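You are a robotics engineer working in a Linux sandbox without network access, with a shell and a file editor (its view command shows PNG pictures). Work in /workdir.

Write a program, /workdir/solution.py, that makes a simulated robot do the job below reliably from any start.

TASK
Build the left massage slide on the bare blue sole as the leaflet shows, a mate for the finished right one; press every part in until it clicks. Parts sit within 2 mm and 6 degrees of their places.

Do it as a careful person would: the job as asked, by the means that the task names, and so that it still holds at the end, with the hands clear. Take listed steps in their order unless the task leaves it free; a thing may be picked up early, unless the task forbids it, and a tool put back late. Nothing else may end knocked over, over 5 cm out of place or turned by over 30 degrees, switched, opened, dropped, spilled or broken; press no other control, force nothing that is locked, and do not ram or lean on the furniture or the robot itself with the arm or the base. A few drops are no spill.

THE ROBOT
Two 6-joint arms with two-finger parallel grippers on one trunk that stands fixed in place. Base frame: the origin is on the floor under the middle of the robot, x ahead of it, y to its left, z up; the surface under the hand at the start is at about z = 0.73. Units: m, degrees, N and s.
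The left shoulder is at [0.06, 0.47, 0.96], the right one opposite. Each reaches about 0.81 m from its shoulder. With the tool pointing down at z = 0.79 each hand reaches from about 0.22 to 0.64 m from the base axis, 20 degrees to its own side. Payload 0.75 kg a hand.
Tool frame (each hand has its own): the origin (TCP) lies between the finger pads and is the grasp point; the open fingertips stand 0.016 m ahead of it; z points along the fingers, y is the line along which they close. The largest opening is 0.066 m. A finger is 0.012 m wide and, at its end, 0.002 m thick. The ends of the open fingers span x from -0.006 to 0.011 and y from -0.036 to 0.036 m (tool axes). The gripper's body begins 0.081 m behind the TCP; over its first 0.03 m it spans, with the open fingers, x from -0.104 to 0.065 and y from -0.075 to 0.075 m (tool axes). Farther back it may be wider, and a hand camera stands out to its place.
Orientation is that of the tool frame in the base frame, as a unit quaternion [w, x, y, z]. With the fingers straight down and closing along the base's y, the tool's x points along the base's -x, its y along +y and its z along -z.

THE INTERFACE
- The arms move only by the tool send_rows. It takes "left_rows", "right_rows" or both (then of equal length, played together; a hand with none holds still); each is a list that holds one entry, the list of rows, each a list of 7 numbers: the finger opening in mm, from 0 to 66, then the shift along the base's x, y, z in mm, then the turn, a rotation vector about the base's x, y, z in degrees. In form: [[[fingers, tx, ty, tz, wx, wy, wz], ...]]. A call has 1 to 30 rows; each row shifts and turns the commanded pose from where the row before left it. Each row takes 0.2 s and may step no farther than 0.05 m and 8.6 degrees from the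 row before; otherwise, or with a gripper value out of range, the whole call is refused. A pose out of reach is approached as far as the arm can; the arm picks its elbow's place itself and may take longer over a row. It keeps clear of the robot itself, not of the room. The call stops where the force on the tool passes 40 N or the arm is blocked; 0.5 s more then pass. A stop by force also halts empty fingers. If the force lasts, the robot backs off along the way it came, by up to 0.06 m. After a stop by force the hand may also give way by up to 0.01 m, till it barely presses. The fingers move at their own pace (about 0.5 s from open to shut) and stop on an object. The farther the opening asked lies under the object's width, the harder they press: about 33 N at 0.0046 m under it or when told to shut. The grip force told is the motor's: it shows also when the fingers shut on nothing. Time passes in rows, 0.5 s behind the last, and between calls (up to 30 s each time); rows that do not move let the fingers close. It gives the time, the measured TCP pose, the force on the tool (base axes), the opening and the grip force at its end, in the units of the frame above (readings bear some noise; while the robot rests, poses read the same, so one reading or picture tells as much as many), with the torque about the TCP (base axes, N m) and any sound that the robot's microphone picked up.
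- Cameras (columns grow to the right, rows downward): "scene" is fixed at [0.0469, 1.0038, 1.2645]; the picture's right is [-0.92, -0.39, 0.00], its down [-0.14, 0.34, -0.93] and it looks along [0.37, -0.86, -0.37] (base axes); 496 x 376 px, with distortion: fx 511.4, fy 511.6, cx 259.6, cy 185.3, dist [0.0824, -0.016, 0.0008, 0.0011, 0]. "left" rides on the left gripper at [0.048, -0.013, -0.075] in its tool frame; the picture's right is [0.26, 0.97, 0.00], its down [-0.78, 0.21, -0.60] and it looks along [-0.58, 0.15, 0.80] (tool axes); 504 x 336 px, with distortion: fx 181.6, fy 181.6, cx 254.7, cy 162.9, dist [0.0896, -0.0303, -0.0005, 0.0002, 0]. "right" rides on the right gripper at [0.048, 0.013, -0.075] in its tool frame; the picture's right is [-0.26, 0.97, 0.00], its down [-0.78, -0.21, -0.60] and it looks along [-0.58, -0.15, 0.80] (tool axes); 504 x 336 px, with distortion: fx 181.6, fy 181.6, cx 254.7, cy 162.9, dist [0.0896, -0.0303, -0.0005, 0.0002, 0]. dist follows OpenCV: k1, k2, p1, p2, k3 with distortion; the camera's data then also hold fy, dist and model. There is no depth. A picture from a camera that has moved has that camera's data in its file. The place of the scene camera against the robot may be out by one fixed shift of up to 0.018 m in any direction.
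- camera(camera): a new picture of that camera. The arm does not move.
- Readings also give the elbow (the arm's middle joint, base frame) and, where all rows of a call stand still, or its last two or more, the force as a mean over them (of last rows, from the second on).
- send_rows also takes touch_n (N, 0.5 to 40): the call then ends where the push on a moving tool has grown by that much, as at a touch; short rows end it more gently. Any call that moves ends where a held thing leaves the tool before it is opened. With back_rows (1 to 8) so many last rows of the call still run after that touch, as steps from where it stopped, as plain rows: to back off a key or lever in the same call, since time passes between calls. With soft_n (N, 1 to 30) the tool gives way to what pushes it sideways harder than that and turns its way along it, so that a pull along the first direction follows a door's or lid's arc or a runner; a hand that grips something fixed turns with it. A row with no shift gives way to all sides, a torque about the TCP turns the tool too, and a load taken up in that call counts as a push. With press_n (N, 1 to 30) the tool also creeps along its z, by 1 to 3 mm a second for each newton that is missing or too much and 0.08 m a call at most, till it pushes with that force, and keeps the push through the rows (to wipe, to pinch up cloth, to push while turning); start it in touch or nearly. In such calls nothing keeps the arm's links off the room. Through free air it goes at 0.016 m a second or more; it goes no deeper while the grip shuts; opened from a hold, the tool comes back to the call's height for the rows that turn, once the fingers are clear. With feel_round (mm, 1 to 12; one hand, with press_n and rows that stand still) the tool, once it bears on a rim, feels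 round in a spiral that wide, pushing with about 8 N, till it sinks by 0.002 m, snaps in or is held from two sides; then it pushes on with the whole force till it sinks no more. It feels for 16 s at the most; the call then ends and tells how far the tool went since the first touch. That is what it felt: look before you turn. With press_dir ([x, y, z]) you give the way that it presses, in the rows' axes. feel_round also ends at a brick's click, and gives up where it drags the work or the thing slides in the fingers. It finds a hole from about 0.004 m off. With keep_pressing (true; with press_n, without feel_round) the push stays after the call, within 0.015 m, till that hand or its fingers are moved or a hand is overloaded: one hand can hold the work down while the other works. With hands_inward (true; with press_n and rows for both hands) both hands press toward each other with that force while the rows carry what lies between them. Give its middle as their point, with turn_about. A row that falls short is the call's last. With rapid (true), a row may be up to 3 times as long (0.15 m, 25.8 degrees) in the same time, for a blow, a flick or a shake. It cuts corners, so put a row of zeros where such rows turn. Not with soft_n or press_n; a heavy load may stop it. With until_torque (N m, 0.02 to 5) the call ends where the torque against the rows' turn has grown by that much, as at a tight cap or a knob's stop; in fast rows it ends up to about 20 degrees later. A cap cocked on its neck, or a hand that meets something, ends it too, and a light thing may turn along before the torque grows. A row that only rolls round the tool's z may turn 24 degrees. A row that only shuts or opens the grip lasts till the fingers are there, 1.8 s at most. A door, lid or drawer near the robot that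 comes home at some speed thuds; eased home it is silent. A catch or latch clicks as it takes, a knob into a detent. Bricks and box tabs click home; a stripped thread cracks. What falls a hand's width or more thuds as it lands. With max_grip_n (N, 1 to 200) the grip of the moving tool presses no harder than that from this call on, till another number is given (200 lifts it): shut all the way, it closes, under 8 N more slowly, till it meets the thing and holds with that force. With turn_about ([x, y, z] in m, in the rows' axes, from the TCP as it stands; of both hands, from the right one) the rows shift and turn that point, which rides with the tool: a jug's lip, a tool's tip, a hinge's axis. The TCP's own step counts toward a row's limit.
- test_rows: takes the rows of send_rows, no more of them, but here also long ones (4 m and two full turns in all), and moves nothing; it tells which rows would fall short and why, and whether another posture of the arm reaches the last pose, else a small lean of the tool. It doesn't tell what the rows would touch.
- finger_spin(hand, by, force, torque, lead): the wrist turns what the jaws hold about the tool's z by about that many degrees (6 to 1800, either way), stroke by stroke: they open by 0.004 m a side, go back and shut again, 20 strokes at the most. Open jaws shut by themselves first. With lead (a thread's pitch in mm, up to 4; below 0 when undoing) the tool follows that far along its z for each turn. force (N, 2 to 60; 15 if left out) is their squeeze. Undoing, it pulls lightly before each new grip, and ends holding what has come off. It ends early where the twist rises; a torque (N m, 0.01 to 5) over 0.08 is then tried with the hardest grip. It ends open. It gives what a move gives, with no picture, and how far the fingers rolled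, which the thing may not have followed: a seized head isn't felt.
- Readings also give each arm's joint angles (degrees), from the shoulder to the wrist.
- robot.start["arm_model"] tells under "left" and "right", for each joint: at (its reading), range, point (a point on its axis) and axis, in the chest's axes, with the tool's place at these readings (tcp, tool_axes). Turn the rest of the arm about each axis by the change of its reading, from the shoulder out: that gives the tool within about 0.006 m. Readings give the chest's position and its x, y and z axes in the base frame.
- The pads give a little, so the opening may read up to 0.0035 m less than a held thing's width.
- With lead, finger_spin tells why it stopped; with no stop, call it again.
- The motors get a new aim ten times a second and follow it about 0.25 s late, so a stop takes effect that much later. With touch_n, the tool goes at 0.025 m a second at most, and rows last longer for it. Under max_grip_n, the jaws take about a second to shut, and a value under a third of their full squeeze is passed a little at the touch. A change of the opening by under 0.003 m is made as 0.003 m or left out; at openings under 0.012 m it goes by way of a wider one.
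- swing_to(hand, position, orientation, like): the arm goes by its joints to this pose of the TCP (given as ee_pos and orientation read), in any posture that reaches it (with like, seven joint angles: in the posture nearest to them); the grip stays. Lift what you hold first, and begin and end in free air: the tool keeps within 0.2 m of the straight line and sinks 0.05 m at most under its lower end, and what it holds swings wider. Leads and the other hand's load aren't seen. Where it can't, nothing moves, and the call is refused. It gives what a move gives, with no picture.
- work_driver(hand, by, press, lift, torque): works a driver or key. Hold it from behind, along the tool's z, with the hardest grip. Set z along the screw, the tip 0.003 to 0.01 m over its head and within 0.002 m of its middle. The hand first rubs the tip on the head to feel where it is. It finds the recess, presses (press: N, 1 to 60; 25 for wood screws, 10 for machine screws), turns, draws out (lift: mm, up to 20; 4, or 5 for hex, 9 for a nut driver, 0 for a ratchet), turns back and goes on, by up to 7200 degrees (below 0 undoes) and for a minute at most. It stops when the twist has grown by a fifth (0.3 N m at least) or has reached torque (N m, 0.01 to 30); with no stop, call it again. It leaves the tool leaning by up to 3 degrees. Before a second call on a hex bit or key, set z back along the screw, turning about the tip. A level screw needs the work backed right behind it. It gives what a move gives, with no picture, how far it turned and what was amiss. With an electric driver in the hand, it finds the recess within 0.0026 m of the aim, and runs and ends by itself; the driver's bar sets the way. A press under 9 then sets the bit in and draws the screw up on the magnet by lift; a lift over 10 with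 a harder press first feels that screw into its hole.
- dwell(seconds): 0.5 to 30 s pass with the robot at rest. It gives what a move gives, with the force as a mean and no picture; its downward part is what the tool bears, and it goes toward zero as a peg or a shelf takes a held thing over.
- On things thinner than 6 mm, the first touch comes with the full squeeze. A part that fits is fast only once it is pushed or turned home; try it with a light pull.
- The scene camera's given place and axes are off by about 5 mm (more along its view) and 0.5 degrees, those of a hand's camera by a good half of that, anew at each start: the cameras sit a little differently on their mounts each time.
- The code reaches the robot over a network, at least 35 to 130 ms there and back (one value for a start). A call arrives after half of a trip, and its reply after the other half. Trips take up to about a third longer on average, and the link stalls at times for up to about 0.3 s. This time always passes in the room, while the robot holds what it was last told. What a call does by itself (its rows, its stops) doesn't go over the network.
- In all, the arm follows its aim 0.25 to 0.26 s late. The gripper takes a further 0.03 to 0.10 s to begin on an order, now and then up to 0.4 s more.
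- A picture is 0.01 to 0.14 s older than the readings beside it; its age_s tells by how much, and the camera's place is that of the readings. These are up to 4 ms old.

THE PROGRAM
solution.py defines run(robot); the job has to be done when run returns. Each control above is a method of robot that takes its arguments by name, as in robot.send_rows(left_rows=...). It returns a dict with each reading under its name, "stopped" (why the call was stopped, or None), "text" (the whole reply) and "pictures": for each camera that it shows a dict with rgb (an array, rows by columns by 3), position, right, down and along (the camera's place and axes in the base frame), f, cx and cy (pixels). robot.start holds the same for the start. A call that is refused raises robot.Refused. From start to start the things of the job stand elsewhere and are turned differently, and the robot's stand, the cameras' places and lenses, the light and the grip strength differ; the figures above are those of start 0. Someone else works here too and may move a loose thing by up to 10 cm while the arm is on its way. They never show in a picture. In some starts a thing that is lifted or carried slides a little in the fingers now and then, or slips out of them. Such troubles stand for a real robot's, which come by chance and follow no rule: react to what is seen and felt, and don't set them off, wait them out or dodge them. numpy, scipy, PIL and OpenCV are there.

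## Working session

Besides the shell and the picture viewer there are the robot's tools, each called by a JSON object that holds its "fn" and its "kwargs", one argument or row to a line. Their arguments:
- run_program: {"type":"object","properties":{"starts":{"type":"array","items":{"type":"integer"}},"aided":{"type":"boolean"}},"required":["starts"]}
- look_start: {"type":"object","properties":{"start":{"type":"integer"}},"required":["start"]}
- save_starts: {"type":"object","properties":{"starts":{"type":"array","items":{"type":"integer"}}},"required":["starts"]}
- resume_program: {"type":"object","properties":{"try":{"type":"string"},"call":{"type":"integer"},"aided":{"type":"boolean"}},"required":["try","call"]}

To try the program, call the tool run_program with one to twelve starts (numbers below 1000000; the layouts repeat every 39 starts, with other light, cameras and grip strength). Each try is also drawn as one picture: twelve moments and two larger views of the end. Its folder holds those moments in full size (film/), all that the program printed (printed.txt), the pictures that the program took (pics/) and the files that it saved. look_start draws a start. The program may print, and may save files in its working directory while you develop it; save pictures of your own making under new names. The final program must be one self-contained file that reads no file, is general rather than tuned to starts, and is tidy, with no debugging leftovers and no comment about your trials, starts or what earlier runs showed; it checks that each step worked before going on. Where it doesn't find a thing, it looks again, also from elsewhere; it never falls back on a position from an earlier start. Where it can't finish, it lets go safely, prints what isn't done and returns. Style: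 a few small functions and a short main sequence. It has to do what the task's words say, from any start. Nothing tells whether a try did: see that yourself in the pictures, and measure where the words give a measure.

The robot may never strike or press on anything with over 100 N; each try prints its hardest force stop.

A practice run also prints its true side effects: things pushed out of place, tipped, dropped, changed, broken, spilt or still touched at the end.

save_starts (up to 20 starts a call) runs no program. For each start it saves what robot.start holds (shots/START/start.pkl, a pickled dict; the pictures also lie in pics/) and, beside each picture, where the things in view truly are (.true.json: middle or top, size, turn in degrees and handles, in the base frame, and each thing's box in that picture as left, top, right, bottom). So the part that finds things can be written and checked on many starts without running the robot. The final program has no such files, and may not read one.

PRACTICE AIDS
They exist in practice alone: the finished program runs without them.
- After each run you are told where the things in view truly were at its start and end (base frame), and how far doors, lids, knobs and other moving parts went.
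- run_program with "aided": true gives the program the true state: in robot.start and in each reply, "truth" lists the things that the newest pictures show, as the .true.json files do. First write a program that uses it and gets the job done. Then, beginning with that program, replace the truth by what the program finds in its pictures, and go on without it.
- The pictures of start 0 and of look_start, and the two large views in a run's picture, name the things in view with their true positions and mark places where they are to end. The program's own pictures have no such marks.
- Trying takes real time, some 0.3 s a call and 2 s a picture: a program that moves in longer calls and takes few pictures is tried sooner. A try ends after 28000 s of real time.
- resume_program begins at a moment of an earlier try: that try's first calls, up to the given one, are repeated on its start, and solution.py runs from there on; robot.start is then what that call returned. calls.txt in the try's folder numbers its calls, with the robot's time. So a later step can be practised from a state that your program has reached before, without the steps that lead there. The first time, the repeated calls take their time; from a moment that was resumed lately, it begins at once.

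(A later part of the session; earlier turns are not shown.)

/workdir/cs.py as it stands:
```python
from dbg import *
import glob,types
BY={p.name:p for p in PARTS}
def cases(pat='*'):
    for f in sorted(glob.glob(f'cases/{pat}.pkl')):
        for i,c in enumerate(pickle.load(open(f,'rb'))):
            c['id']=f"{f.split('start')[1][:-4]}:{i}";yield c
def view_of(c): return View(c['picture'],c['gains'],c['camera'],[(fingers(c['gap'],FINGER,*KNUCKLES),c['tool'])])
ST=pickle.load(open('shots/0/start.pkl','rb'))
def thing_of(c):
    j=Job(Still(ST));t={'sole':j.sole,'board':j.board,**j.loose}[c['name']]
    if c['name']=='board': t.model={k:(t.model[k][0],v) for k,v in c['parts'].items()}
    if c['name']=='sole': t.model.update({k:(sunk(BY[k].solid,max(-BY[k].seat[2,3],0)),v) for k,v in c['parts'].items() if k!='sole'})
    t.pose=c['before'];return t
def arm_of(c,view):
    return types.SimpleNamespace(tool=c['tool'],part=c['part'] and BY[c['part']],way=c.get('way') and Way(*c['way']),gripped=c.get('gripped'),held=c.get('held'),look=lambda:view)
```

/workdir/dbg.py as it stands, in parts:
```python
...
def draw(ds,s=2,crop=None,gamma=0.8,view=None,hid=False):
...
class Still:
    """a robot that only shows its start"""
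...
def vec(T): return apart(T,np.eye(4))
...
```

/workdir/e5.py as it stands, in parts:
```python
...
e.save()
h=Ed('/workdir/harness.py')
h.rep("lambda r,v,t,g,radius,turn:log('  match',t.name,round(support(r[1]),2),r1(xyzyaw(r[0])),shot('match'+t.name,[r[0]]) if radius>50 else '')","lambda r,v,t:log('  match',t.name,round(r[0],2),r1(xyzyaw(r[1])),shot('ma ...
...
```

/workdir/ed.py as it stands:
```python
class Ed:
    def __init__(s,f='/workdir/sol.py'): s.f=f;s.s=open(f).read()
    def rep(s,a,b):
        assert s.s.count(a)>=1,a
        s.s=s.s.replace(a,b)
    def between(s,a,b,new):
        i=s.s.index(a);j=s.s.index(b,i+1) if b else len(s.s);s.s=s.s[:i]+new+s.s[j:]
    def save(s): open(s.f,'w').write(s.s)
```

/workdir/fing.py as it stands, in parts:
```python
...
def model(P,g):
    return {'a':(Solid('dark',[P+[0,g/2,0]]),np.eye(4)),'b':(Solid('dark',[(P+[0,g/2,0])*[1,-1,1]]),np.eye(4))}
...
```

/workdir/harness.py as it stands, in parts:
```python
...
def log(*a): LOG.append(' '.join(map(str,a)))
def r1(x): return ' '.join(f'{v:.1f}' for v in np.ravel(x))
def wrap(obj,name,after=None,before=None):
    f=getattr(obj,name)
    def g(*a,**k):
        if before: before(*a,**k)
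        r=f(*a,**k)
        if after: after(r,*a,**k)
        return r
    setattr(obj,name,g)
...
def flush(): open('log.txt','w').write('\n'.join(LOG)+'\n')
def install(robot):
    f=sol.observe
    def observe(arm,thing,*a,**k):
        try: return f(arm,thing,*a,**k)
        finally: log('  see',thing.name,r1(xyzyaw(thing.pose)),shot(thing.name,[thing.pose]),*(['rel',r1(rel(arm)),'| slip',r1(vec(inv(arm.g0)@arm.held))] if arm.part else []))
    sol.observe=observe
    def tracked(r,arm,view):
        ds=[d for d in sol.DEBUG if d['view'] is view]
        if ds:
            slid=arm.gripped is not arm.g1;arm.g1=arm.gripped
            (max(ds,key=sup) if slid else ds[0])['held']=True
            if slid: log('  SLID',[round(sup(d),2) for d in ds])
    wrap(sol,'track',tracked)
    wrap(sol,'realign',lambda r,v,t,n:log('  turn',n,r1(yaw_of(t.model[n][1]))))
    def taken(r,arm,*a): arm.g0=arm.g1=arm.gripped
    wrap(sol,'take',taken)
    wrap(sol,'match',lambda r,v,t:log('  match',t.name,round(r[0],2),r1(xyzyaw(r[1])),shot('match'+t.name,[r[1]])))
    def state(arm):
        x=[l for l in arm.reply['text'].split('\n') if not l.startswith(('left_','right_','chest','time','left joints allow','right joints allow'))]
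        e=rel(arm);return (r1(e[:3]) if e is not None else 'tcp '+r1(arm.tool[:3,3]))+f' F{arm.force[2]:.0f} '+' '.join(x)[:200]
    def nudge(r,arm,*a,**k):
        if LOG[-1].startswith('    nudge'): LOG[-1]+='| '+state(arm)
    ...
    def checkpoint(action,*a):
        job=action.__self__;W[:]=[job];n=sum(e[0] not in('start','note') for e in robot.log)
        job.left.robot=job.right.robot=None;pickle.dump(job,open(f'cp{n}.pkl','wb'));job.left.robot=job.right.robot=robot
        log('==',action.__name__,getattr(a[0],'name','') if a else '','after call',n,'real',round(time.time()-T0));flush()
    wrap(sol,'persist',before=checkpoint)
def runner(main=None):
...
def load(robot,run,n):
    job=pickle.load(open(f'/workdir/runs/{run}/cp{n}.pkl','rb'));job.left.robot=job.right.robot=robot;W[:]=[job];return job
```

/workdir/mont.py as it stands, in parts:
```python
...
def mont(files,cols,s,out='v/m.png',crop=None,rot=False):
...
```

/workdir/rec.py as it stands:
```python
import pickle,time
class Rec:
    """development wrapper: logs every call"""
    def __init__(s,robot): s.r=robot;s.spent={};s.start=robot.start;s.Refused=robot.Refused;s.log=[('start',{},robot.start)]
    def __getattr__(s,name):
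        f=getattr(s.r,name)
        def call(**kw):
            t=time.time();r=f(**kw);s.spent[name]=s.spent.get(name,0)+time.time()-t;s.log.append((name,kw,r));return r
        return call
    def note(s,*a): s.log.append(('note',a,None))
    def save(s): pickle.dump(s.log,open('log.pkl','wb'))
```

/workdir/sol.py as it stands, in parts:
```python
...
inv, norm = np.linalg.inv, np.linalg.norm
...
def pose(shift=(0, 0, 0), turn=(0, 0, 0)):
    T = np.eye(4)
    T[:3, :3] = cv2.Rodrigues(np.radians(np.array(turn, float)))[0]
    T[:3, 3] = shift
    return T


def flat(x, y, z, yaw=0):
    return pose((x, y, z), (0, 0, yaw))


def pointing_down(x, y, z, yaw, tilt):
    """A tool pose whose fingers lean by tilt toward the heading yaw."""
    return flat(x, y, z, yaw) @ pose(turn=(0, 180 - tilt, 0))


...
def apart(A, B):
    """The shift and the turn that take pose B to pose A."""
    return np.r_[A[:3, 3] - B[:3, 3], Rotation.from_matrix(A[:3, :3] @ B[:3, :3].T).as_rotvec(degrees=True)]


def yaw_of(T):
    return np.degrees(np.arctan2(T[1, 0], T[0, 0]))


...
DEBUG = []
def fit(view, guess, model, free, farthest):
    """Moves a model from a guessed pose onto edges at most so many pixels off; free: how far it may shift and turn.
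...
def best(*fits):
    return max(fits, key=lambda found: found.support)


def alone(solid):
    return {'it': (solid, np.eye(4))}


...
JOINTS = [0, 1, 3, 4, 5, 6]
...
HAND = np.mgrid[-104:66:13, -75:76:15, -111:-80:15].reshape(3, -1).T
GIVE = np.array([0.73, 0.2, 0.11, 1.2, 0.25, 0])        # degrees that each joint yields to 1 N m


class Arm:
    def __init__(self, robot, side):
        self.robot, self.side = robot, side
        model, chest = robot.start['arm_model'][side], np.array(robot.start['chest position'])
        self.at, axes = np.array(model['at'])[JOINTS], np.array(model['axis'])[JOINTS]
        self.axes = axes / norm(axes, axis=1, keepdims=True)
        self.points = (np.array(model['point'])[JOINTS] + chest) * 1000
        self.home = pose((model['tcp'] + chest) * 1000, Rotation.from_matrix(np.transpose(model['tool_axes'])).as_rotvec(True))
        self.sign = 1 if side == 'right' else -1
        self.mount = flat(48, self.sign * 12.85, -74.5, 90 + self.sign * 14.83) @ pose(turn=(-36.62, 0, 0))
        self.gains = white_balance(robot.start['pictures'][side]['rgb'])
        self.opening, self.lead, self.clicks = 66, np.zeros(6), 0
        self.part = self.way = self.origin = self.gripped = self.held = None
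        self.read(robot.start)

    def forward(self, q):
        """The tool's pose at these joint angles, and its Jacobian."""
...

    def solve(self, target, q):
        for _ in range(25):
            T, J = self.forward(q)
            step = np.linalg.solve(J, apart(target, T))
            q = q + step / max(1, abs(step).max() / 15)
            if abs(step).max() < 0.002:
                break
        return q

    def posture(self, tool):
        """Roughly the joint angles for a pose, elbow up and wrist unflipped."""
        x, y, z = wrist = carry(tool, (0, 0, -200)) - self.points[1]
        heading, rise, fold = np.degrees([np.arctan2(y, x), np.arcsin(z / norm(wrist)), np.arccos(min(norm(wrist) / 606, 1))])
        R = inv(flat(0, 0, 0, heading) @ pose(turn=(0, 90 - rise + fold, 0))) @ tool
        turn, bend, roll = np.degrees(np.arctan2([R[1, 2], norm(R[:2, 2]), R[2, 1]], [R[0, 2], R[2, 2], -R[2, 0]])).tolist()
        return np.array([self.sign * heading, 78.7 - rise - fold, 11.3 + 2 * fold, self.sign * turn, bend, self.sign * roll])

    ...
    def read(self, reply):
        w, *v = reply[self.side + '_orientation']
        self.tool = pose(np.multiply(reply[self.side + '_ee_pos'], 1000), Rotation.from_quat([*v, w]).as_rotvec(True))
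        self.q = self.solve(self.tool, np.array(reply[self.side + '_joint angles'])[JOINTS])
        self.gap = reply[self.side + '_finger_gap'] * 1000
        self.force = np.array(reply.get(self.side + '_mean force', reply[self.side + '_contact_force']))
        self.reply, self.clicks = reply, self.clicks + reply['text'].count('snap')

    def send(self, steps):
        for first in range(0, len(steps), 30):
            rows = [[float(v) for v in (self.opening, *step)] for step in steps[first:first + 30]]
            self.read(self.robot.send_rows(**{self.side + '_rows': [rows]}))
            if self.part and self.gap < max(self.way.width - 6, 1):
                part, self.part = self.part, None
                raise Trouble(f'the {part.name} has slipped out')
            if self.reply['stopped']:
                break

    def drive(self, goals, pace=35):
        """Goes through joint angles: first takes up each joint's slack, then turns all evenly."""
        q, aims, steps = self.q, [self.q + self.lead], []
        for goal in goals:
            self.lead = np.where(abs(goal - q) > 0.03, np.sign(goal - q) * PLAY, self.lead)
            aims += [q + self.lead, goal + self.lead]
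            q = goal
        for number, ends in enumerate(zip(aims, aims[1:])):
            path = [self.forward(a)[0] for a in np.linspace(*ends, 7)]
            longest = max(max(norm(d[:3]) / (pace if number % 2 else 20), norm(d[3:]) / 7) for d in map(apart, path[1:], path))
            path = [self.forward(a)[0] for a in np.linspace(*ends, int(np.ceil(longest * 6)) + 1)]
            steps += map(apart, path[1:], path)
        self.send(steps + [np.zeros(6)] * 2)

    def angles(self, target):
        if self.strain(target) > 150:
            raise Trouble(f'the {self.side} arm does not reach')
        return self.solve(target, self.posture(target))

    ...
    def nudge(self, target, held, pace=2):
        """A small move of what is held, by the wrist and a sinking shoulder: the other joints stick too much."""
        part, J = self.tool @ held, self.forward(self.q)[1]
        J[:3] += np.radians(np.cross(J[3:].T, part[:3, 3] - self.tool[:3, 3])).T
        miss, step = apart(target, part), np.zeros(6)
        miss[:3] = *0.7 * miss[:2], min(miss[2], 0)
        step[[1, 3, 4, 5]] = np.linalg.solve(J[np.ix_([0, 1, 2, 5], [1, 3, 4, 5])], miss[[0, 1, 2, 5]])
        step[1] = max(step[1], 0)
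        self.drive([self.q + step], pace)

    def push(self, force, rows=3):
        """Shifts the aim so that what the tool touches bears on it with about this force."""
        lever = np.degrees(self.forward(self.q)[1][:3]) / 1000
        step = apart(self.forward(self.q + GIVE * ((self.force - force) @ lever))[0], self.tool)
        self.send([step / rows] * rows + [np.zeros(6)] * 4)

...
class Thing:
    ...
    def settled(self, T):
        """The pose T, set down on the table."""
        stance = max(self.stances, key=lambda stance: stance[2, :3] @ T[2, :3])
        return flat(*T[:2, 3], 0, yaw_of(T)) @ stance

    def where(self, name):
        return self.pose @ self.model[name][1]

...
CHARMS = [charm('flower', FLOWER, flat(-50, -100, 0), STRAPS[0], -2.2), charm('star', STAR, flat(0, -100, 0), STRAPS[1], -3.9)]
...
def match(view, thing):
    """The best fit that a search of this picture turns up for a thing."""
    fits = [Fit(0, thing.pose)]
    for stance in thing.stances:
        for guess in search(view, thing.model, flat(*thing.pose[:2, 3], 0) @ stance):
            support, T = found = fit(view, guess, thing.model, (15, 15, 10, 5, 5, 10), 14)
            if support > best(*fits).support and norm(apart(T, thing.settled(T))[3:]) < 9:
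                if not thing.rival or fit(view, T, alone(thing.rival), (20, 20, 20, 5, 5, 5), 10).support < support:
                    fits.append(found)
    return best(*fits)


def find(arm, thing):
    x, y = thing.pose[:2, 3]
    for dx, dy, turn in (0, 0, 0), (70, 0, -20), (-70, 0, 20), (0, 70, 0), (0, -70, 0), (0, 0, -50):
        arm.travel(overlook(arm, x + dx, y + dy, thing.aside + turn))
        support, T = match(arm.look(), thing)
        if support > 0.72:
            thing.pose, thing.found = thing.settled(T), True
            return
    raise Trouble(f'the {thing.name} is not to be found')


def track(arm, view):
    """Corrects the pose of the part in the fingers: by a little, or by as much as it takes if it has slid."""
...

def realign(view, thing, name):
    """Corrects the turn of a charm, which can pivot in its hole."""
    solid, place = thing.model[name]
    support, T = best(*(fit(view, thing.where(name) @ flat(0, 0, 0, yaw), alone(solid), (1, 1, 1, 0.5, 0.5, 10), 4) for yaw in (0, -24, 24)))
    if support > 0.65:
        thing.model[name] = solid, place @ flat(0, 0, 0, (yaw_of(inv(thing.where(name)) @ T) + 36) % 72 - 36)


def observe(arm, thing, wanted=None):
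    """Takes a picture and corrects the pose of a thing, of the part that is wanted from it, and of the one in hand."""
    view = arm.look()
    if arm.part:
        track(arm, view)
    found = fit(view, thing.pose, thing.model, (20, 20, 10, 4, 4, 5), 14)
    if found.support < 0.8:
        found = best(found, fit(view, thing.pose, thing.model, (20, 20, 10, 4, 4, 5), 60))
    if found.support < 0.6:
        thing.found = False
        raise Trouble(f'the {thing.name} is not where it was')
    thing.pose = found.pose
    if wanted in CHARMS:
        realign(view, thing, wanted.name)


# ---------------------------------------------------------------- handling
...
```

```bash
cd /workdir && cat > q4.py <<'E'
from cs import *
import os,sys
def run(sig,noise,tcp,verbose=False):
  allc=[];allr=[];far=[]
  for f in FILES:
    C=DATA[f];name=os.path.basename(f)[:-4]
    for side in 'left','right':
        a=ARMS[side]
        D=[c for c in C if c['side']==side]
        if len(D)<10: continue
        J=a.forward(a.posture(pointing_down(430,-a.sign*120,760,a.sign*30,10)))[1][:3]
        info=np.diag(1/np.square(sig))+J.T@J/tcp**2;off=np.zeros(6);prev=None;ec=[];er=[];first=None
        for c in D:
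            q,rel=c['q'],c['rel']
            tool,J=a.forward(q+off);T=tool@rel
            if prev is not None and prev[0]['name']==c['name'] and prev[0]['part']==c['part'] and prev[0]['ctx']==c['ctx']:
                d=norm(c['tool'][:3,3]-prev[0]['tool'][:3,3])
                if c['part'] and 5<d<40:
                    seat=BY[c['part']].seat
                    ec.append(vec(inv(prev[1]@seat)@T@seat)/d*10);er.append(vec(inv(prev[0]['after']@seat)@c['after']@seat)/d*10)
            if c['name'] in('sole','board'):
                J[:3]+=np.radians(np.cross(J[3:].T,T[:3,3]-tool[:3,3])).T
                miss=apart(flat(*T[:2,3],750 if c['name']=='sole' else 742,yaw_of(T)),T)[2:5]
                W=J[2:5].T/np.square(noise);info=info+W@J[2:5];off=off+np.linalg.solve(info,W@miss)
                T=a.forward(q+off)[0]@rel
                if first is None: first=off.copy(),T
            prev=c,T
            # first close look after a find
            if c['kind']=='find': c['Tc']=T;fnd=c
        fe=[]
        for i,c in enumerate(D):
            if c['kind']=='find':
                nx=[k for k in D[i+1:] if k['name']==c['name'] and k['kind']=='observe'][:3]
                if len(nx)==3: 
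                    far.append([norm(apart(a.forward(nx[2]['q']+off)[0]@nx[2]['rel'],c['Tc'])[:2]),norm(apart(nx[2]['after'],c['after'])[:2])])
        ec,er=np.array(ec),np.array(er);allc.append(ec);allr.append(er)
        if verbose: print(name,side,'first',first[0],first[1][:2,3],'last',off,'step err cal',np.sqrt(np.median(ec**2,0))[:3],'raw',np.sqrt(np.median(er**2,0))[:3])
  c,r=np.vstack(allc),np.vstack(allr);far=np.array(far)
  print(sig,noise,tcp,'lateral per 10 mm: cal',np.percentile(norm(c[:,:2],axis=1),[50,90]),'raw',np.percentile(norm(r[:,:2],axis=1),[50,90]),'find err cal/raw',np.percentile(far,[50,90,100],axis=0).T.ravel())
FILES=sorted(glob.glob('cases/02*.pkl'));ARMS={s:Arm(Still(ST),s) for s in('left','right')}
if not os.path.exists('light.pkl'):
    DATA={}
    for f in FILES:
        DATA[f]=[{k:v for k,v in c.items() if k!='picture'} for c in pickle.load(open(f,'rb')) if c['ok']]
        for c in DATA[f]: a=ARMS[c['side']];c['q']=a.solve(c['tool'],a.posture(c['tool']));c['rel']=inv(c['tool'])@c['after']
    pickle.dump(DATA,open('light.pkl','wb'))
DATA=pickle.load(open('light.pkl','rb'))
run([1.5,1,1,3,2,3],[3,.5,.5],5,True)
run([1.5,1,1,3,2,3],[1,.5,.5],5)
run([1.5,1,1,3,2,3],[10,.5,.5],5)
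run([1.5,.5,.5,3,2,3],[3,.5,.5],5)
run([1.5,.2,.2,3,2,3],[3,.5,.5],5)
run([2,1,1,3,3,3],[3,.5,.5],2)
run([2,2,2,3,3,3],[3,.5,.5],2)
run([2,2,2,3,3,3],[3,.5,.5],5)
E
python q4.py
```

```text
027_start100 left first [ 0.36 -0.06  0.09 -1.61 -0.51  0.05] [517.53 226.8 ] last [ 0.4   0.35 -0.22 -1.87 -1.1   1.23] step err cal [0.09 0.08 0.1 ] raw [0.1  0.35 0.1 ]
027_start100 right first [-0.17  0.12 -0.28  0.89  1.57  0.22] [ 468.67 -103.89] last [-0.16  0.01 -0.07  0.9   1.98 -0.56] step err cal [0.13 0.07 0.19] raw [0.23 0.41 0.2 ]
027_start114 left first [ 0.3   0.23 -0.27 -1.12  1.82  0.04] [415.2  219.62] last [ 0.33  0.49 -0.47 -1.28  1.86 -2.63] step err cal [0.11 0.11 0.1 ] raw [0.49 0.18 0.15]
027_start114 right first [-0.59 -0.18 -0.11  2.6   0.14  0.22] [464.39 -75.93] last [-0.63 -0.21  0.25  2.73 -0.3  -0.87] step err cal [0.11 0.13 0.07] raw [0.44 0.33 0.24]
027_start78 left first [ 0.13  0.11 -0.34 -0.41  1.9   0.  ] [574.84 228.51] last [ 0.13  0.27 -0.57 -0.43  1.78 -0.58] step err cal [0.13 0.07 0.11] raw [0.28 0.12 0.09]
027_start78 right first [-0.81 -0.23 -0.18  3.58  0.33  0.31] [450.78 -98.99] last [-0.87 -0.27 -0.08  3.88  0.64 -1.75] step err cal [0.12 0.16 0.16] raw [0.45 0.57 0.4 ]
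027_start81 left first [-0.75 -0.14 -0.07  3.26 -0.04 -0.09] [503.99 208.54] last [-0.76  0.22 -0.5   3.25 -0.44  1.6 ] step err cal [0.09 0.08 0.11] raw [0.46 0.54 0.25]
027_start81 right first [ 0.65 -0.21  0.06 -2.93 -0.58 -0.35] [ 479.1  -141.12] last [ 0.78 -0.07  0.3  -3.51 -1.22  1.63] step err cal [0.05 0.06 0.2 ] raw [0.37 0.69 0.49]
027_start86 left first [-0.06 -0.03  0.17  0.17 -0.92 -0.01] [495.92 212.69] last [-0.05  0.11  0.01  0.1  -1.05 -3.22] step err cal [0.14 0.12 0.13] raw [0.27 0.24 0.12]
027_start86 right first [ 0.65 -0.1   0.03 -2.86 -0.25 -0.29] [ 514.12 -104.62] last [ 0.69 -0.06  0.23 -3.01 -0.05 -2.02] step err cal [0.16 0.1  0.22] raw [0.43 0.49 0.25]
027_start90 left first [ 0.89 -0.24  0.17 -4.01 -1.14  0.04] [594.05 226.05] last [ 0.89  0.44 -0.67 -4.08 -1.73 -2.23] step err cal [0.1  0.12 0.14] raw [0.41 0.97 0.29]
027_start90 right first [ 0.37 -0.31  0.07 -1.71 -0.87 -0.33] [ 494.81 -136.1 ] last [ 0.47 -0.12  0.23 -2.21 -1.39  0.6 ] step err cal [0.1  0.06 0.07] raw [0.19 0.47 0.06]
027_start97 left first [-0.68 -0.2   0.11  2.89 -1.03 -0.08] [551.34 203.04] last [-0.68  0.24 -0.47  2.83 -1.32  0.72] step err cal [0.12 0.09 0.12] raw [0.45 0.39 0.18]
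027_start97 right first [-0.27  0.06 -0.45  1.41  2.31  0.3 ] [ 455.77 -118.77] last [-0.28  0.02 -0.28  1.43  2.17  1.41] step err cal [0.23 0.17 0.08] raw [0.25 0.32 0.14]
027_start98 left first [-0.11 -0.04  0.02  0.45 -0.2  -0.01] [567.44 201.18] last [-0.1   0.22 -0.24  0.37 -0.44  6.7 ] step err cal [0.09 0.12 0.09] raw [0.49 0.5  0.16]
027_start98 right first [ 0.69  0.29 -0.37 -2.81  2.48  0.  ] [ 463.81 -109.76] last [ 0.93  0.26  0.28 -3.88  1.99  3.42] step err cal [0.24 0.16 0.21] raw [0.5  0.43 0.37]
028_start123 left first [-0.75 -0.31  0.07  3.17 -1.03 -0.06] [527.98 201.77] last [-0.76 -0.24  0.15  3.13 -2.06  1.74] step err cal [0.06 0.11 0.08] raw [0.69 0.37 0.21]
028_start123 right first [ 0.3   0.12 -0.43 -1.11  2.43  0.08] [ 460.72 -110.42] last [ 0.51  0.12 -0.11 -2.    2.21 -0.98] step err cal [0.16 0.07 0.08] raw [0.59 0.22 0.18]
028_start126 left first [-0.46 -0.1   0.02  2.   -0.34 -0.06] [498.29 229.59] last [-0.49 -0.17  0.24  2.08 -0.96  1.08] step err cal [0.1  0.12 0.13] raw [0.33 0.29 0.16]
028_start126 right first [-0.83 -0.03 -0.36  3.77  1.59  0.44] [498.66 -58.69] last [-0.86 -0.04 -0.24  3.94  1.96  0.68] step err cal [0.08 0.1  0.13] raw [0.64 0.84 0.46]
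028_start128 left first [ 0.49 -0.08  0.24 -2.27 -1.24  0.03] [479.94 189.17] last [ 0.5   0.45 -0.65 -2.31 -1.09 -0.6 ] step err cal [0.11 0.06 0.05] raw [0.22 0.6  0.12]
028_start128 right first [-0.44 -0.04 -0.23  1.99  0.99  0.27] [ 492.95 -114.44] last [-0.36 -0.26  0.37  1.69  1.08 -2.1 ] step err cal [0.18 0.14 0.16] raw [0.35 0.37 0.17]
028_start132 left first [ 0.45 -0.16  0.32 -2.12 -1.83  0.06] [446.42 216.74] last [ 0.46  0.11 -0.07 -2.19 -1.95  4.44] step err cal [0.13 0.09 0.09] raw [0.13 0.45 0.19]
028_start132 right first [-0.13 -0.04 -0.11  0.59  0.45  0.09] [ 472.15 -121.06] last [-0.11 -0.01  0.04  0.51  0.36 -0.6 ] step err cal [0.08 0.2  0.06] raw [0.11 0.17 0.08]
028_start133 left first [-0.45 -0.43  0.29  1.74 -2.3  -0.  ] [504.06 194.33] last [-0.48 -0.41  0.37  1.76 -3.57  1.59] step err cal [0.08 0.1  0.08] raw [0.63 0.15 0.16]
028_start133 right first [-0.34 -0.11 -0.2   1.53  0.71  0.17] [ 460.05 -104.89] last [-0.28 -0.21  0.19  1.24  0.18  0.05] step err cal [0.13 0.14 0.16] raw [0.18 0.31 0.18]
028_start134 left first [ 0.51  0.13 -0.48 -1.99  2.73  0.08] [514.56 220.23] last [ 0.55  0.09 -0.33 -2.24  2.02 -4.15] step err cal [0.1  0.14 0.1 ] raw [0.73 0.57 0.16]
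028_start134 right first [-0.52 -0.07 -0.41  2.44  1.81  0.34] [ 465.98 -105.03] last [-0.31 -0.3  -0.19  1.56  2.1   3.02] step err cal [0.1  0.14 0.12] raw [0.3  0.14 0.18]
028_start135 left first [-0.27  0.13 -0.23  1.31  1.32 -0.04] [463.93 189.95] last [-0.24  0.32 -0.61  1.21  1.61 -0.3 ] step err cal [0.09 0.09 0.08] raw [0.17 0.26 0.14]
028_start135 right first [ 0.2  -0.28  0.16 -0.99 -1.3  -0.26] [ 457.45 -131.03] last [ 0.26 -0.13  0.21 -1.29 -1.54  1.24] step err cal [0.11 0.1  0.08] raw [0.25 0.22 0.16]
028_start138 left first [-0.59 -0.08 -0.04  2.57 -0.06 -0.07] [475.78 199.45] last [-0.59 -0.39  0.43  2.55 -0.64  1.37] step err cal [0.12 0.12 0.06] raw [0.31 0.42 0.16]
028_start138 right first [ 0.14 -0.21  0.06 -0.68 -0.68 -0.16] [ 477.41 -132.59] last [ 0.22 -0.18  0.27 -1.05 -0.95 -1.81] step err cal [0.09 0.14 0.1 ] raw [0.24 0.37 0.15]
028_start141 left first [-0.36  0.03  0.02  1.57 -0.12 -0.05] [409.5  207.95] last [-0.28  0.01  0.18  1.23 -0.22  0.32] step err cal [0.1  0.12 0.11] raw [0.22 0.32 0.19]
028_start141 right first [-0.16 -0.22  0.09  0.6  -0.91 -0.08] [ 459.97 -145.9 ] last [-0.13 -0.19  0.2   0.45 -1.19 -0.43] step err cal [0.24 0.05 0.04] raw [0.24 0.13 0.02]
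028_start142 left first [ 0.39  0.06 -0.12 -1.66  0.77  0.05] [508.82 230.2 ] last [ 0.37  1.02 -2.   -1.56  1.54  0.17] step err cal [0.06 0.11 0.1 ] raw [0.34 0.26 0.11]
028_start142 right first [-0.12 -0.29  0.19  0.37 -1.51 -0.13] [ 491.85 -122.78] last [-0.12 -0.25  0.4   0.35 -1.75 -1.4 ] step err cal [0.05 0.09 0.1 ] raw [0.25 0.16 0.08]
028_start143 left first [-0.34 -0.06  0.1   1.45 -0.68 -0.08] [460.86 189.93] last [-0.35  0.33 -0.58  1.46 -0.55  0.3 ] step err cal [0.07 0.08 0.08] raw [0.25 0.24 0.15]
028_start143 right first [ 0.47 -0.19  0.15 -2.14 -1.03 -0.29] [ 465.57 -131.38] last [ 0.51 -0.05  0.15 -2.35 -1.22 -1.16] step err cal [0.18 0.23 0.06] raw [0.11 0.53 0.18]
[1.5, 1, 1, 3, 2, 3] [3, 0.5, 0.5] 5 lateral per 10 mm: cal [0.17 0.43] raw [0.57 1.04] find err cal/raw [ 3.85  8.95 95.48 10.95 19.87 96.8 ]
[1.5, 1, 1, 3, 2, 3] [1, 0.5, 0.5] 5 lateral per 10 mm: cal [0.17 0.44] raw [0.57 1.04] find err cal/raw [ 3.74  8.61 96.02 10.95 19.87 96.8 ]
[1.5, 1, 1, 3, 2, 3] [10, 0.5, 0.5] 5 lateral per 10 mm: cal [0.17 0.43] raw [0.57 1.04] find err cal/raw [ 3.74  9.15 95.13 10.95 19.87 96.8 ]
[1.5, 0.5, 0.5, 3, 2, 3] [3, 0.5, 0.5] 5 lateral per 10 mm: cal [0.17 0.42] raw [0.57 1.04] find err cal/raw [ 3.73  8.4  95.66 10.95 19.87 96.8 ]
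[1.5, 0.2, 0.2, 3, 2, 3] [3, 0.5, 0.5] 5 lateral per 10 mm: cal [0.17 0.42] raw [0.57 1.04] find err cal/raw [ 3.55  7.88 95.11 10.95 19.87 96.8 ]
[2, 1, 1, 3, 3, 3] [3, 0.5, 0.5] 2 lateral per 10 mm: cal [0.18 0.44] raw [0.57 1.04] find err cal/raw [ 3.79  9.02 94.81 10.95 19.87 96.8 ]
[2, 2, 2, 3, 3, 3] [3, 0.5, 0.5] 2 lateral per 10 mm: cal [0.18 0.45] raw [0.57 1.04] find err cal/raw [ 3.49  9.45 95.51 10.95 19.87 96.8 ]
[2, 2, 2, 3, 3, 3] [3, 0.5, 0.5] 5 lateral per 10 mm: cal [0.17 0.44] raw [0.57 1.04] find err cal/raw [ 3.82  9.45 95.21 10.95 19.87 96.8 ]
```

```bash
cd /workdir && python - <<'E'
from ed import *
e=Ed()
e.rep("""GIVE = np.array([0.73, 0.2, 0.11, 1.2, 0.25, 0])        # degrees that each joint yields to 1 N m
""","""GIVE = np.array([0.73, 0.2, 0.11, 1.2, 0.25, 0])      # degrees that each joint yields to 1 N m
DOUBT = np.array([1.5, 0.3, 0.3, 3, 2, 3])            # how far each joint may be off its reading
""")
e.rep("""        self.opening, self.lead, self.clicks = 66, np.zeros(6), 0
""","""        self.opening, self.lead, self.offset, self.clicks = 66, np.zeros(6), np.zeros(6), 0
        J = self.forward(self.posture(pointing_down(430, -120 * self.sign, 760, 0, 0)))[1][:3]
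        self.certainty = np.diag(DOUBT ** -2) + J.T @ J / 5 ** 2    # the offsets move the fingertips by some mm only
""")
e.rep("""    def solve(self, target, q):""","""    def jacobian(self, T):
        \"\"\"How a frame that rides with the tool shifts and turns with each joint.\"\"\"
        J = self.forward(self.q)[1]
        J[:3] += np.radians(np.cross(J[3:].T, T[:3, 3] - self.tool[:3, 3])).T
        return J

    def told(self, q):
        \"\"\"The tool's pose as the robot reads it at these true joint angles.\"\"\"
        return self.forward(q - self.offset)[0]

    def solve(self, target, q):""")
e.rep("""        self.tool = pose(np.multiply(reply[self.side + '_ee_pos'], 1000), Rotation.from_quat([*v, w]).as_rotvec(True))
        self.q = self.solve(self.tool, np.array(reply[self.side + '_joint angles'])[JOINTS])
""","""        told = pose(np.multiply(reply[self.side + '_ee_pos'], 1000), Rotation.from_quat([*v, w]).as_rotvec(True))
        self.q = self.solve(told, np.array(reply[self.side + '_joint angles'])[JOINTS]) + self.offset
        self.tool = self.forward(self.q)[0]
""")
e.rep("""    def send(self, steps):""","""    def learn_offsets(self, seen, level):
        \"\"\"Refines the joints' offsets from the height and tilt at which a level thing is seen. Gives its corrected pose.\"\"\"
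        J, from_tool = self.jacobian(seen)[2:5], inv(self.tool) @ seen
        weighted = J.T / np.square([3, 0.5, 0.5])
        self.certainty += weighted @ J
        step = np.linalg.solve(self.certainty, weighted @ apart(level, seen)[2:5])
        self.offset, self.q = self.offset + step, self.q + step
        self.tool = self.forward(self.q)[0]
        return self.tool @ from_tool

    def send(self, steps):""")
e.rep("path = [self.forward(a)[0] for a in np.linspace(*ends, 7)]","path = [self.told(a) for a in np.linspace(*ends, 7)]")
e.rep("path = [self.forward(a)[0] for a in np.linspace(*ends, int(","path = [self.told(a) for a in np.linspace(*ends, int(")
e.rep("""        part, J = self.tool @ held, self.forward(self.q)[1]
        J[:3] += np.radians(np.cross(J[3:].T, part[:3, 3] - self.tool[:3, 3])).T
        miss, step = apart(target, part), np.zeros(6)
""","""        J, miss, step = self.jacobian(self.tool @ held), apart(target, self.tool @ held), np.zeros(6)
""")
e.rep("""        lever = np.degrees(self.forward(self.q)[1][:3]) / 1000
        step = apart(self.forward(self.q + GIVE * ((self.force - force) @ lever))[0], self.tool)
""","""        lever = np.degrees(self.jacobian(self.tool)[:3]) / 1000
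        step = apart(self.told(self.q + GIVE * ((self.force - force) @ lever)), self.told(self.q))
""")
e.rep("""    def where(self, name):""","""    def seen_at(self, T, arm):
        self.pose = arm.learn_offsets(T, self.settled(T)) if self.model[self.name][0].slab else T

    def where(self, name):""")
e.rep("norm(apart(T, thing.settled(T))[3:]) < 9:","norm(apart(T, thing.settled(T))[3:]) < 16:")
e.rep("""            thing.pose, thing.found = thing.settled(T), True
""","""            thing.seen_at(T, arm)
            thing.pose, thing.found = thing.settled(thing.pose), True
""")
e.rep("""    thing.pose = found.pose
    if wanted in CHARMS:
        realign(view, thing, wanted.name)
""","""    if wanted in CHARMS:
        realign(view, found.pose, thing.model, wanted.name)
    thing.seen_at(found.pose, arm)
""")
e.between("def realign(","def observe(",'''def realign(view, board, model, name):
    """Corrects the turn of a charm, which can pivot in its hole."""
    solid, place = model[name]
    support, T = best(*(fit(view, board @ place @ flat(0, 0, 0, yaw), alone(solid), (1, 1, 1, 0.5, 0.5, 10), 4) for yaw in (0, -24, 24)))
    if support > 0.65:
        model[name] = solid, place @ flat(0, 0, 0, (yaw_of(inv(board @ place) @ T) + 36) % 72 - 36)


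''')
e.save()
e=Ed('/workdir/harness.py')
e.rep("lambda r,v,t,n:log('  turn',n,r1(yaw_of(t.model[n][1])))","lambda r,v,b,m,n:log('  turn',n,r1(yaw_of(m[n][1])))")
e.rep("'real',round(time.time()-T0));flush()\n    wrap(sol,'persist'","'real',round(time.time()-T0),'offsets',r1(job.left.offset),'|',r1(job.right.offset));flush()\n    wrap(sol,'persist'")
e.save()
E
grep -n -B3 -A12 "not where" runs/028_start128/log.txt runs/028_start134/log.txt | cut -c1-220
```

```text
runs/028_start128/log.txt-72-  see sole 413.9 -42.8 747.0 -85.3 2.4 0.7 d36 [0.99 n95] [1.00 n247] rel 1.9 -1.0 51.3 1.4 6.6 -179.2 | slip 0.2 0.3 0.4 -0.2 0.4 0.3
runs/028_start128/log.txt-73-  see sole 416.0 -42.0 747.5 -85.0 2.4 0.6 d37 [1.00 n93] [1.00 n202] rel -0.5 1.9 23.0 -0.5 0.3 -179.9 | slip 0.2 0.3 0.4 -0.1 0.5 0.4
runs/028_start128/log.txt-74-  see sole 416.0 -42.0 747.5 -85.0 2.4 0.6 d38 [1.00 n95] [1.00 n95] rel -1.0 0.4 17.2 -0.7 0.1 -179.9 | slip 0.3 0.3 0.5 -0.2 0.2 0.6
runs/028_start128/log.txt:75:the sole is not where it was: trying again
runs/028_start128/log.txt-76-  match sole 0.2 250.6 59.1 752.8 17.9 2.9 1.5 d39 [0.21 n175]
runs/028_start128/log.txt-77-  match sole 0.17 300.3 66.1 753.4 -8.3 2.1 2.6 d40 [0.18 n205]
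runs/028_start128/log.txt-78-  match sole 0.47 403.5 -42.5 745.2 -85.9 2.0 -1.8 d41 [0.47 n840]
runs/028_start128/log.txt-79-  match sole 0.18 402.4 -70.4 756.3 -104.7 0.7 -0.3 d42 [0.18 n797]
runs/028_start128/log.txt-80-  match sole 0.85 405.1 -44.7 745.4 -85.8 2.2 0.9 d43 [0.86 n934]
runs/028_start128/log.txt-81-  see sole 414.8 -41.2 746.5 -85.0 2.3 0.5 d44 [0.99 n96] [1.00 n267] rel -11.1 -0.8 52.0 -5.3 -2.9 179.2 | slip 0.3 0.3 0.3 -0.2 0.3 0.5
runs/028_start128/log.txt-82-  see sole 416.1 -41.8 747.2 -84.9 2.2 0.5 d45 [0.98 n96] [1.00 n201] rel -0.4 2.5 22.9 -0.3 0.2 -179.8 | slip 0.4 0.3 0.4 -0.1 0.3 0.4
runs/028_start128/log.txt-83-  see sole 415.8 -41.8 747.4 -84.9 2.4 0.6 d46 [0.99 n96] [0.99 n223] rel -0.3 -0.4 19.0 -0.0 0.3 179.9 | slip 0.4 0.3 0.4 -0.2 0.2 0.5
runs/028_start128/log.txt-84-    nudge -0.7 -0.1 14.9 F3 | -0.8 -0.2 11.8 F3 | 0.5 0.8 9.9 F2 | 0.0 0.4 9.6 F2 | -0.6 -0.2 9.1 F3 | -0.4 -0.5 9.0 F3 | 0.1 -1.3 9.2 F3 | 0.2 -0.9 8.9 F3 | 0.5 -0.1 8.5 F3 | 0.2 0.1 7.8 F2 
runs/028_start128/log.txt-85-    push 8: -0.4 0.8 2.0 F7 | 14: -0.2 1.3 0.6 F14 heard: snap| 0: -0.6 1.5 0.6 F1 
runs/028_start128/log.txt-86-    grip 35 gap 34.9 tcp 430.7 -22.1 766.6 F0 
runs/028_start128/log.txt-87-DONE arch pad
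--
runs/028_start134/log.txt-226-plan low strap w 34 tilt 5 q 18.0 23.6 114.5 5.2 45.4 44.3
runs/028_start134/log.txt-227-  see low strap 400.0 -336.5 738.1 150.7 -2.2 -0.3 d109 [0.92 n549]
runs/028_start134/log.txt-228-  see low strap 400.0 -336.5 738.1 150.7 -2.2 -0.3 d110 [0.19 n530]
runs/028_start134/log.txt:229:the low strap is not where it was: trying again
runs/028_start134/log.txt-230-  match low strap 0.82 485.3 -391.2 739.8 -31.0 -1.4 2.7 d111 [0.83 n680]
runs/028_start134/log.txt-231-plan low strap w 34 tilt 0 q 10.2 31.5 99.4 -0.0 49.1 41.3
runs/028_start134/log.txt-232-  see low strap 485.8 -386.9 738.9 -28.9 -1.9 -0.6 d112 [0.94 n552]
runs/028_start134/log.txt-233-  see low strap 484.9 -387.3 738.8 -29.0 -1.7 0.1 d113 [0.91 n501]
runs/028_start134/log.txt-234-  see low strap 484.3 -387.3 739.1 -28.8 -1.9 0.3 d114 [0.92 n488]
runs/028_start134/log.txt-235-    nudge tcp 486.1 -387.8 788.4 F5 | tcp 484.5 -389.6 784.1 F3 | tcp 484.3 -388.7 784.1 F3 
runs/028_start134/log.txt-236-    grip 0 gap 31.0 tcp 484.2 -388.4 784.0 F4 
runs/028_start134/log.txt-237-  see low strap 483.8 -387.4 739.4 -28.7 -2.1 0.2 d115 [0.96 n381]
runs/028_start134/log.txt-238-  see sole 390.3 -16.3 747.5 -90.8 -1.6 -0.8 d116 [0.97 n381] [0.94 n558] rel 24.8 2.4 55.5 7.2 -8.1 -177.6 | slip 0.0 0.1 0.2 -0.1 0.3 0.1
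runs/028_start134/log.txt-239-  see sole 390.4 -16.7 748.0 -90.7 -1.7 -0.4 d117 [0.99 n381] [0.87 n748] rel 2.0 1.2 24.2 0.4 -0.6 179.6 | slip -0.0 0.0 0.2 -0.2 0.3 0.2
runs/028_start134/log.txt-240-  see sole 390.3 -16.8 747.9 -90.7 -1.7 -0.3 d118 [0.98 n383] [0.87 n757] rel 1.7 0.2 15.8 0.1 -0.3 -179.8 | slip -0.1 0.1 0.3 -0.1 0.3 0.2
runs/028_start134/log.txt-241-    nudge -0.1 -0.4 12.2 F1 | -0.8 1.1 12.2 F2 | 0.1 -0.1 11.8 F1 | -0.2 -0.8 11.1 F1 | 0.5 -0.2 9.6 F2 | -0.6 0.4 7.4 F2 | -0.7 0.3 7.3 F3 | -1.3 1.0 7.3 F4 | -1.3 0.7 7.0 F1 | 1.0 -0.9 5.0
```

```bash
cd /workdir && cat > q5.py <<'E'
from cs import *
import sol
C=list(cases('028_start128'))
i=[k for k,c in enumerate(C) if not c['ok']];print(i)
ims=[]
for c in C[i[0]-1:i[0]+6]:
    v=view_of(c);t=thing_of(c);sol.DEBUG.clear()
    if c['kind']=='observe':
        a=arm_of(c,v);sol.track(a,v);sol.DEBUG.clear()
        for r in 14,60,6: print(c['id'],r,fit(v,t.pose,t.model,(20,20,10,4,4,5),r).support,len(sol.DEBUG) and len(sol.DEBUG[-1]['r']))
        im=draw(sol.DEBUG[0],2,hid=True)
    else:
        s,T=fit(v,C[i[0]]['before'],t.model,(15,15,10,5,5,10),14);print(c['id'],'from true',s);im=draw(sol.DEBUG[-1],2,hid=True)
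    cv2.imwrite(f"v/t{len(ims)}.png",im);ims.append(f"v/t{len(ims)}.png")
mont(ims[:6],2,0.8)
E
python q5.py
```

```text
[1, 2, 37, 38, 39, 40, 41]
128:0 from true 0.02392947103274559
128:1 from true 0.14862914862914864
128:2 from true 0.19078947368421054
128:3 from true 0.361731843575419
128:4 from true 0.2176
128:5 from true 0.0Traceback (most recent call last):
    m, n = a.shape[-2:]
    ^^^^
ValueError: not enough values to unpack (expected 2, got 0)

During handling of the above exception, another exception occurred:

Traceback (most recent call last):
  File "/workdir/q5.py", line 9, in <module>
    a=arm_of(c,v);sol.track(a,v);sol.DEBUG.clear()
                  ~~~~~~~~~^^^^^
  File "/workdir/sol.py", line 636, in track
    pinch = flat(*carry(inv(arm.gripped), (3, 0, 10)), arm.way.yaw)
                        ~~~^^^^^^^^^^^^^
numpy.linalg.LinAlgError: 0-dimensional array given. Array must be at least two-dimensional
```

View /workdir/v/m.png

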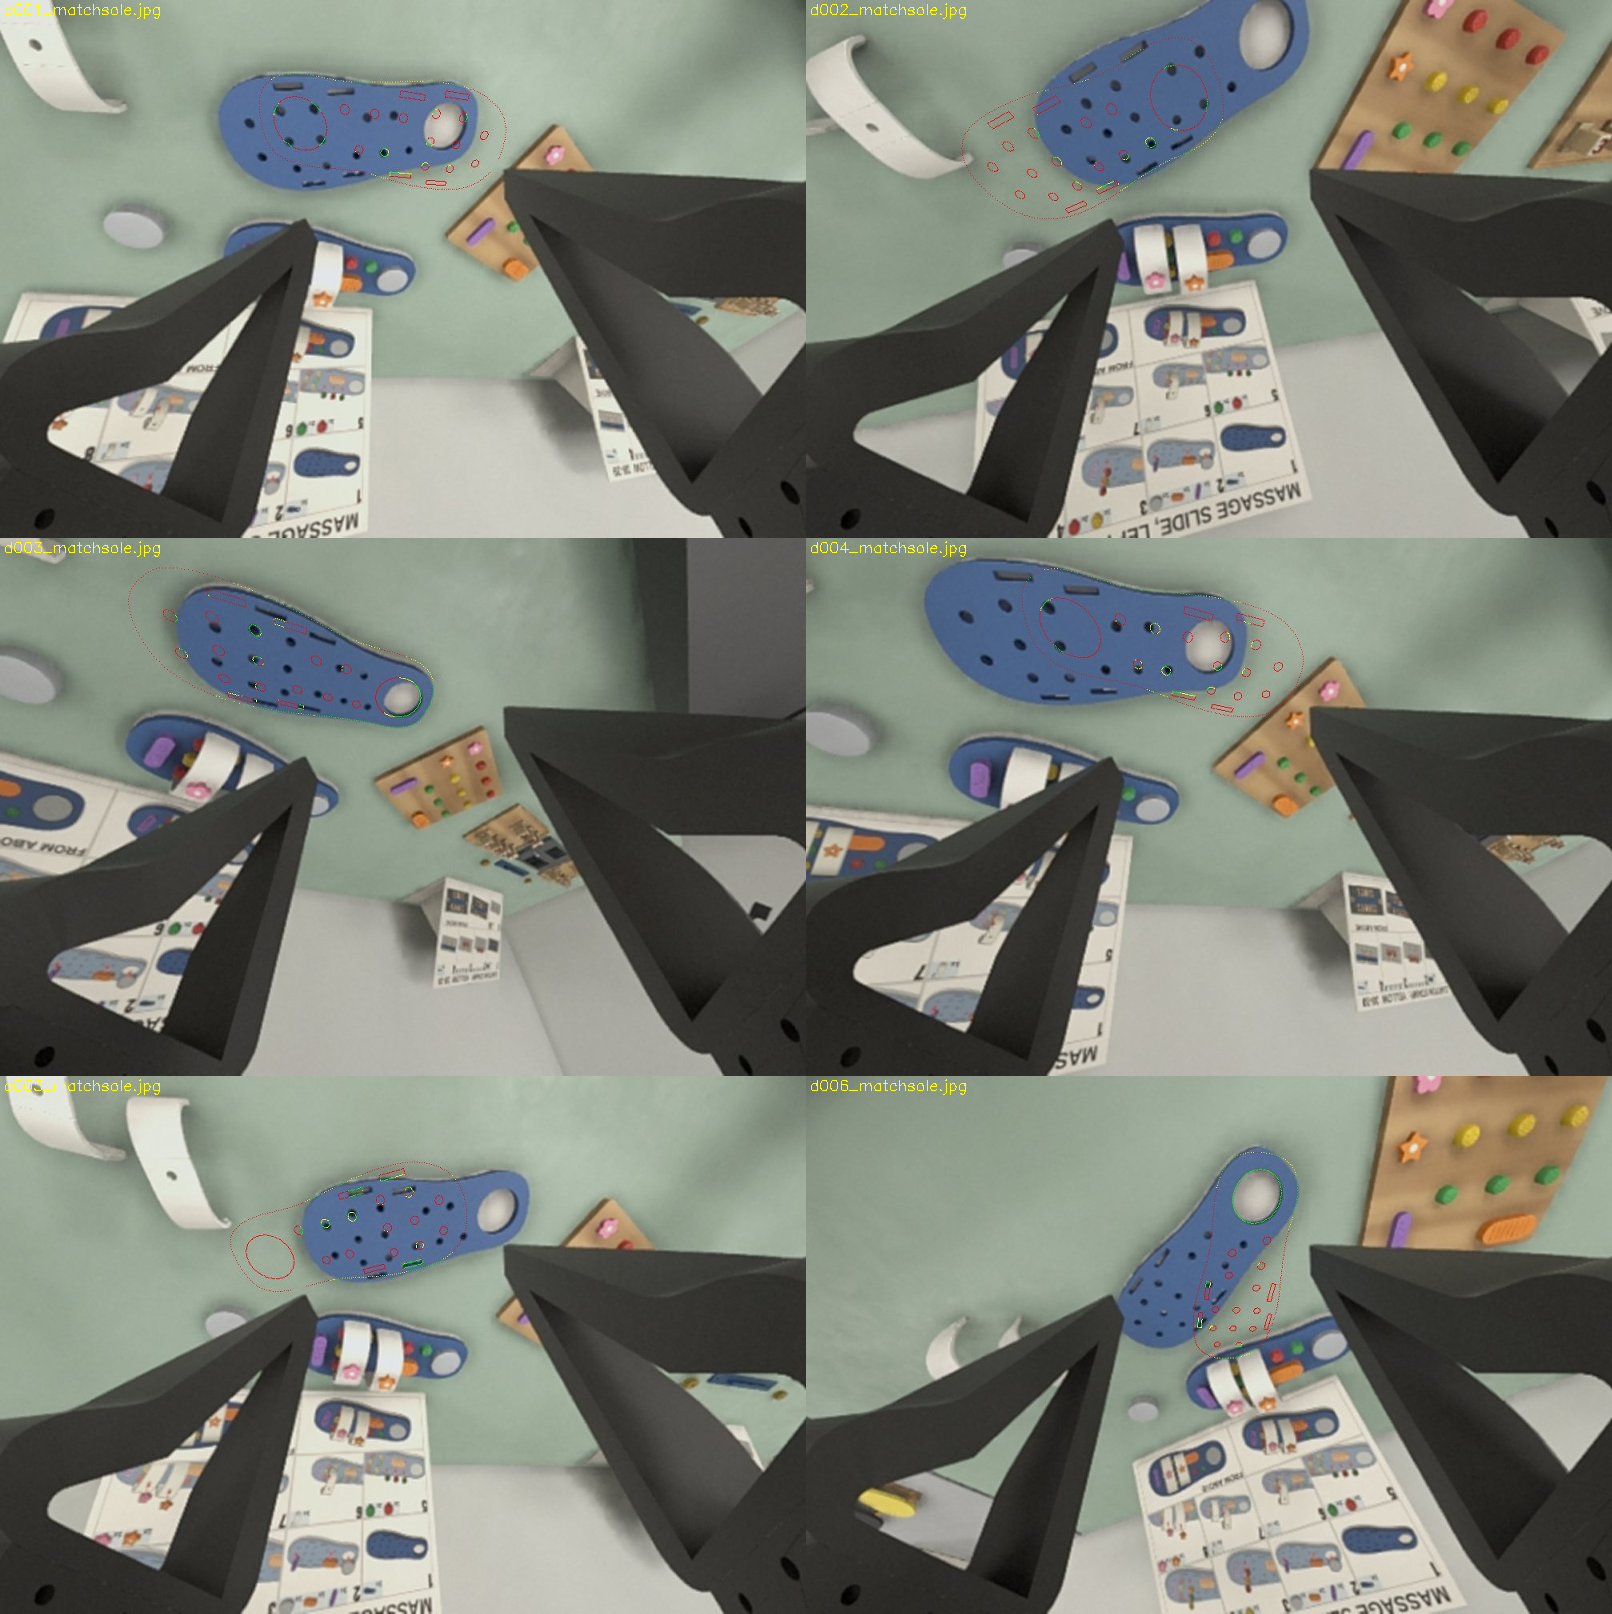

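```bash
cd /workdir && sed -i 's/i=\[k for k,c in enumerate(C) if not c\[.ok.\]\];print(i)/i=[37]/' q5.py && python q5.py
```

```text
128:36 14 0.9710144927536232 202
128:36 60 0.9710144927536232 202
128:36 6 0.9710144927536232 202
128:37 14 0.36293436293436293 254
128:37 60 0.3151750972762646 252
128:37 6 0.9462809917355371 237
128:38 from true 0.6585838991270611
128:39 from true 0.7488284910965324
128:40 from true 0.47044917257683216
128:41 from true 0.7438105489773951
128:42 from true 0.853035143769968
```

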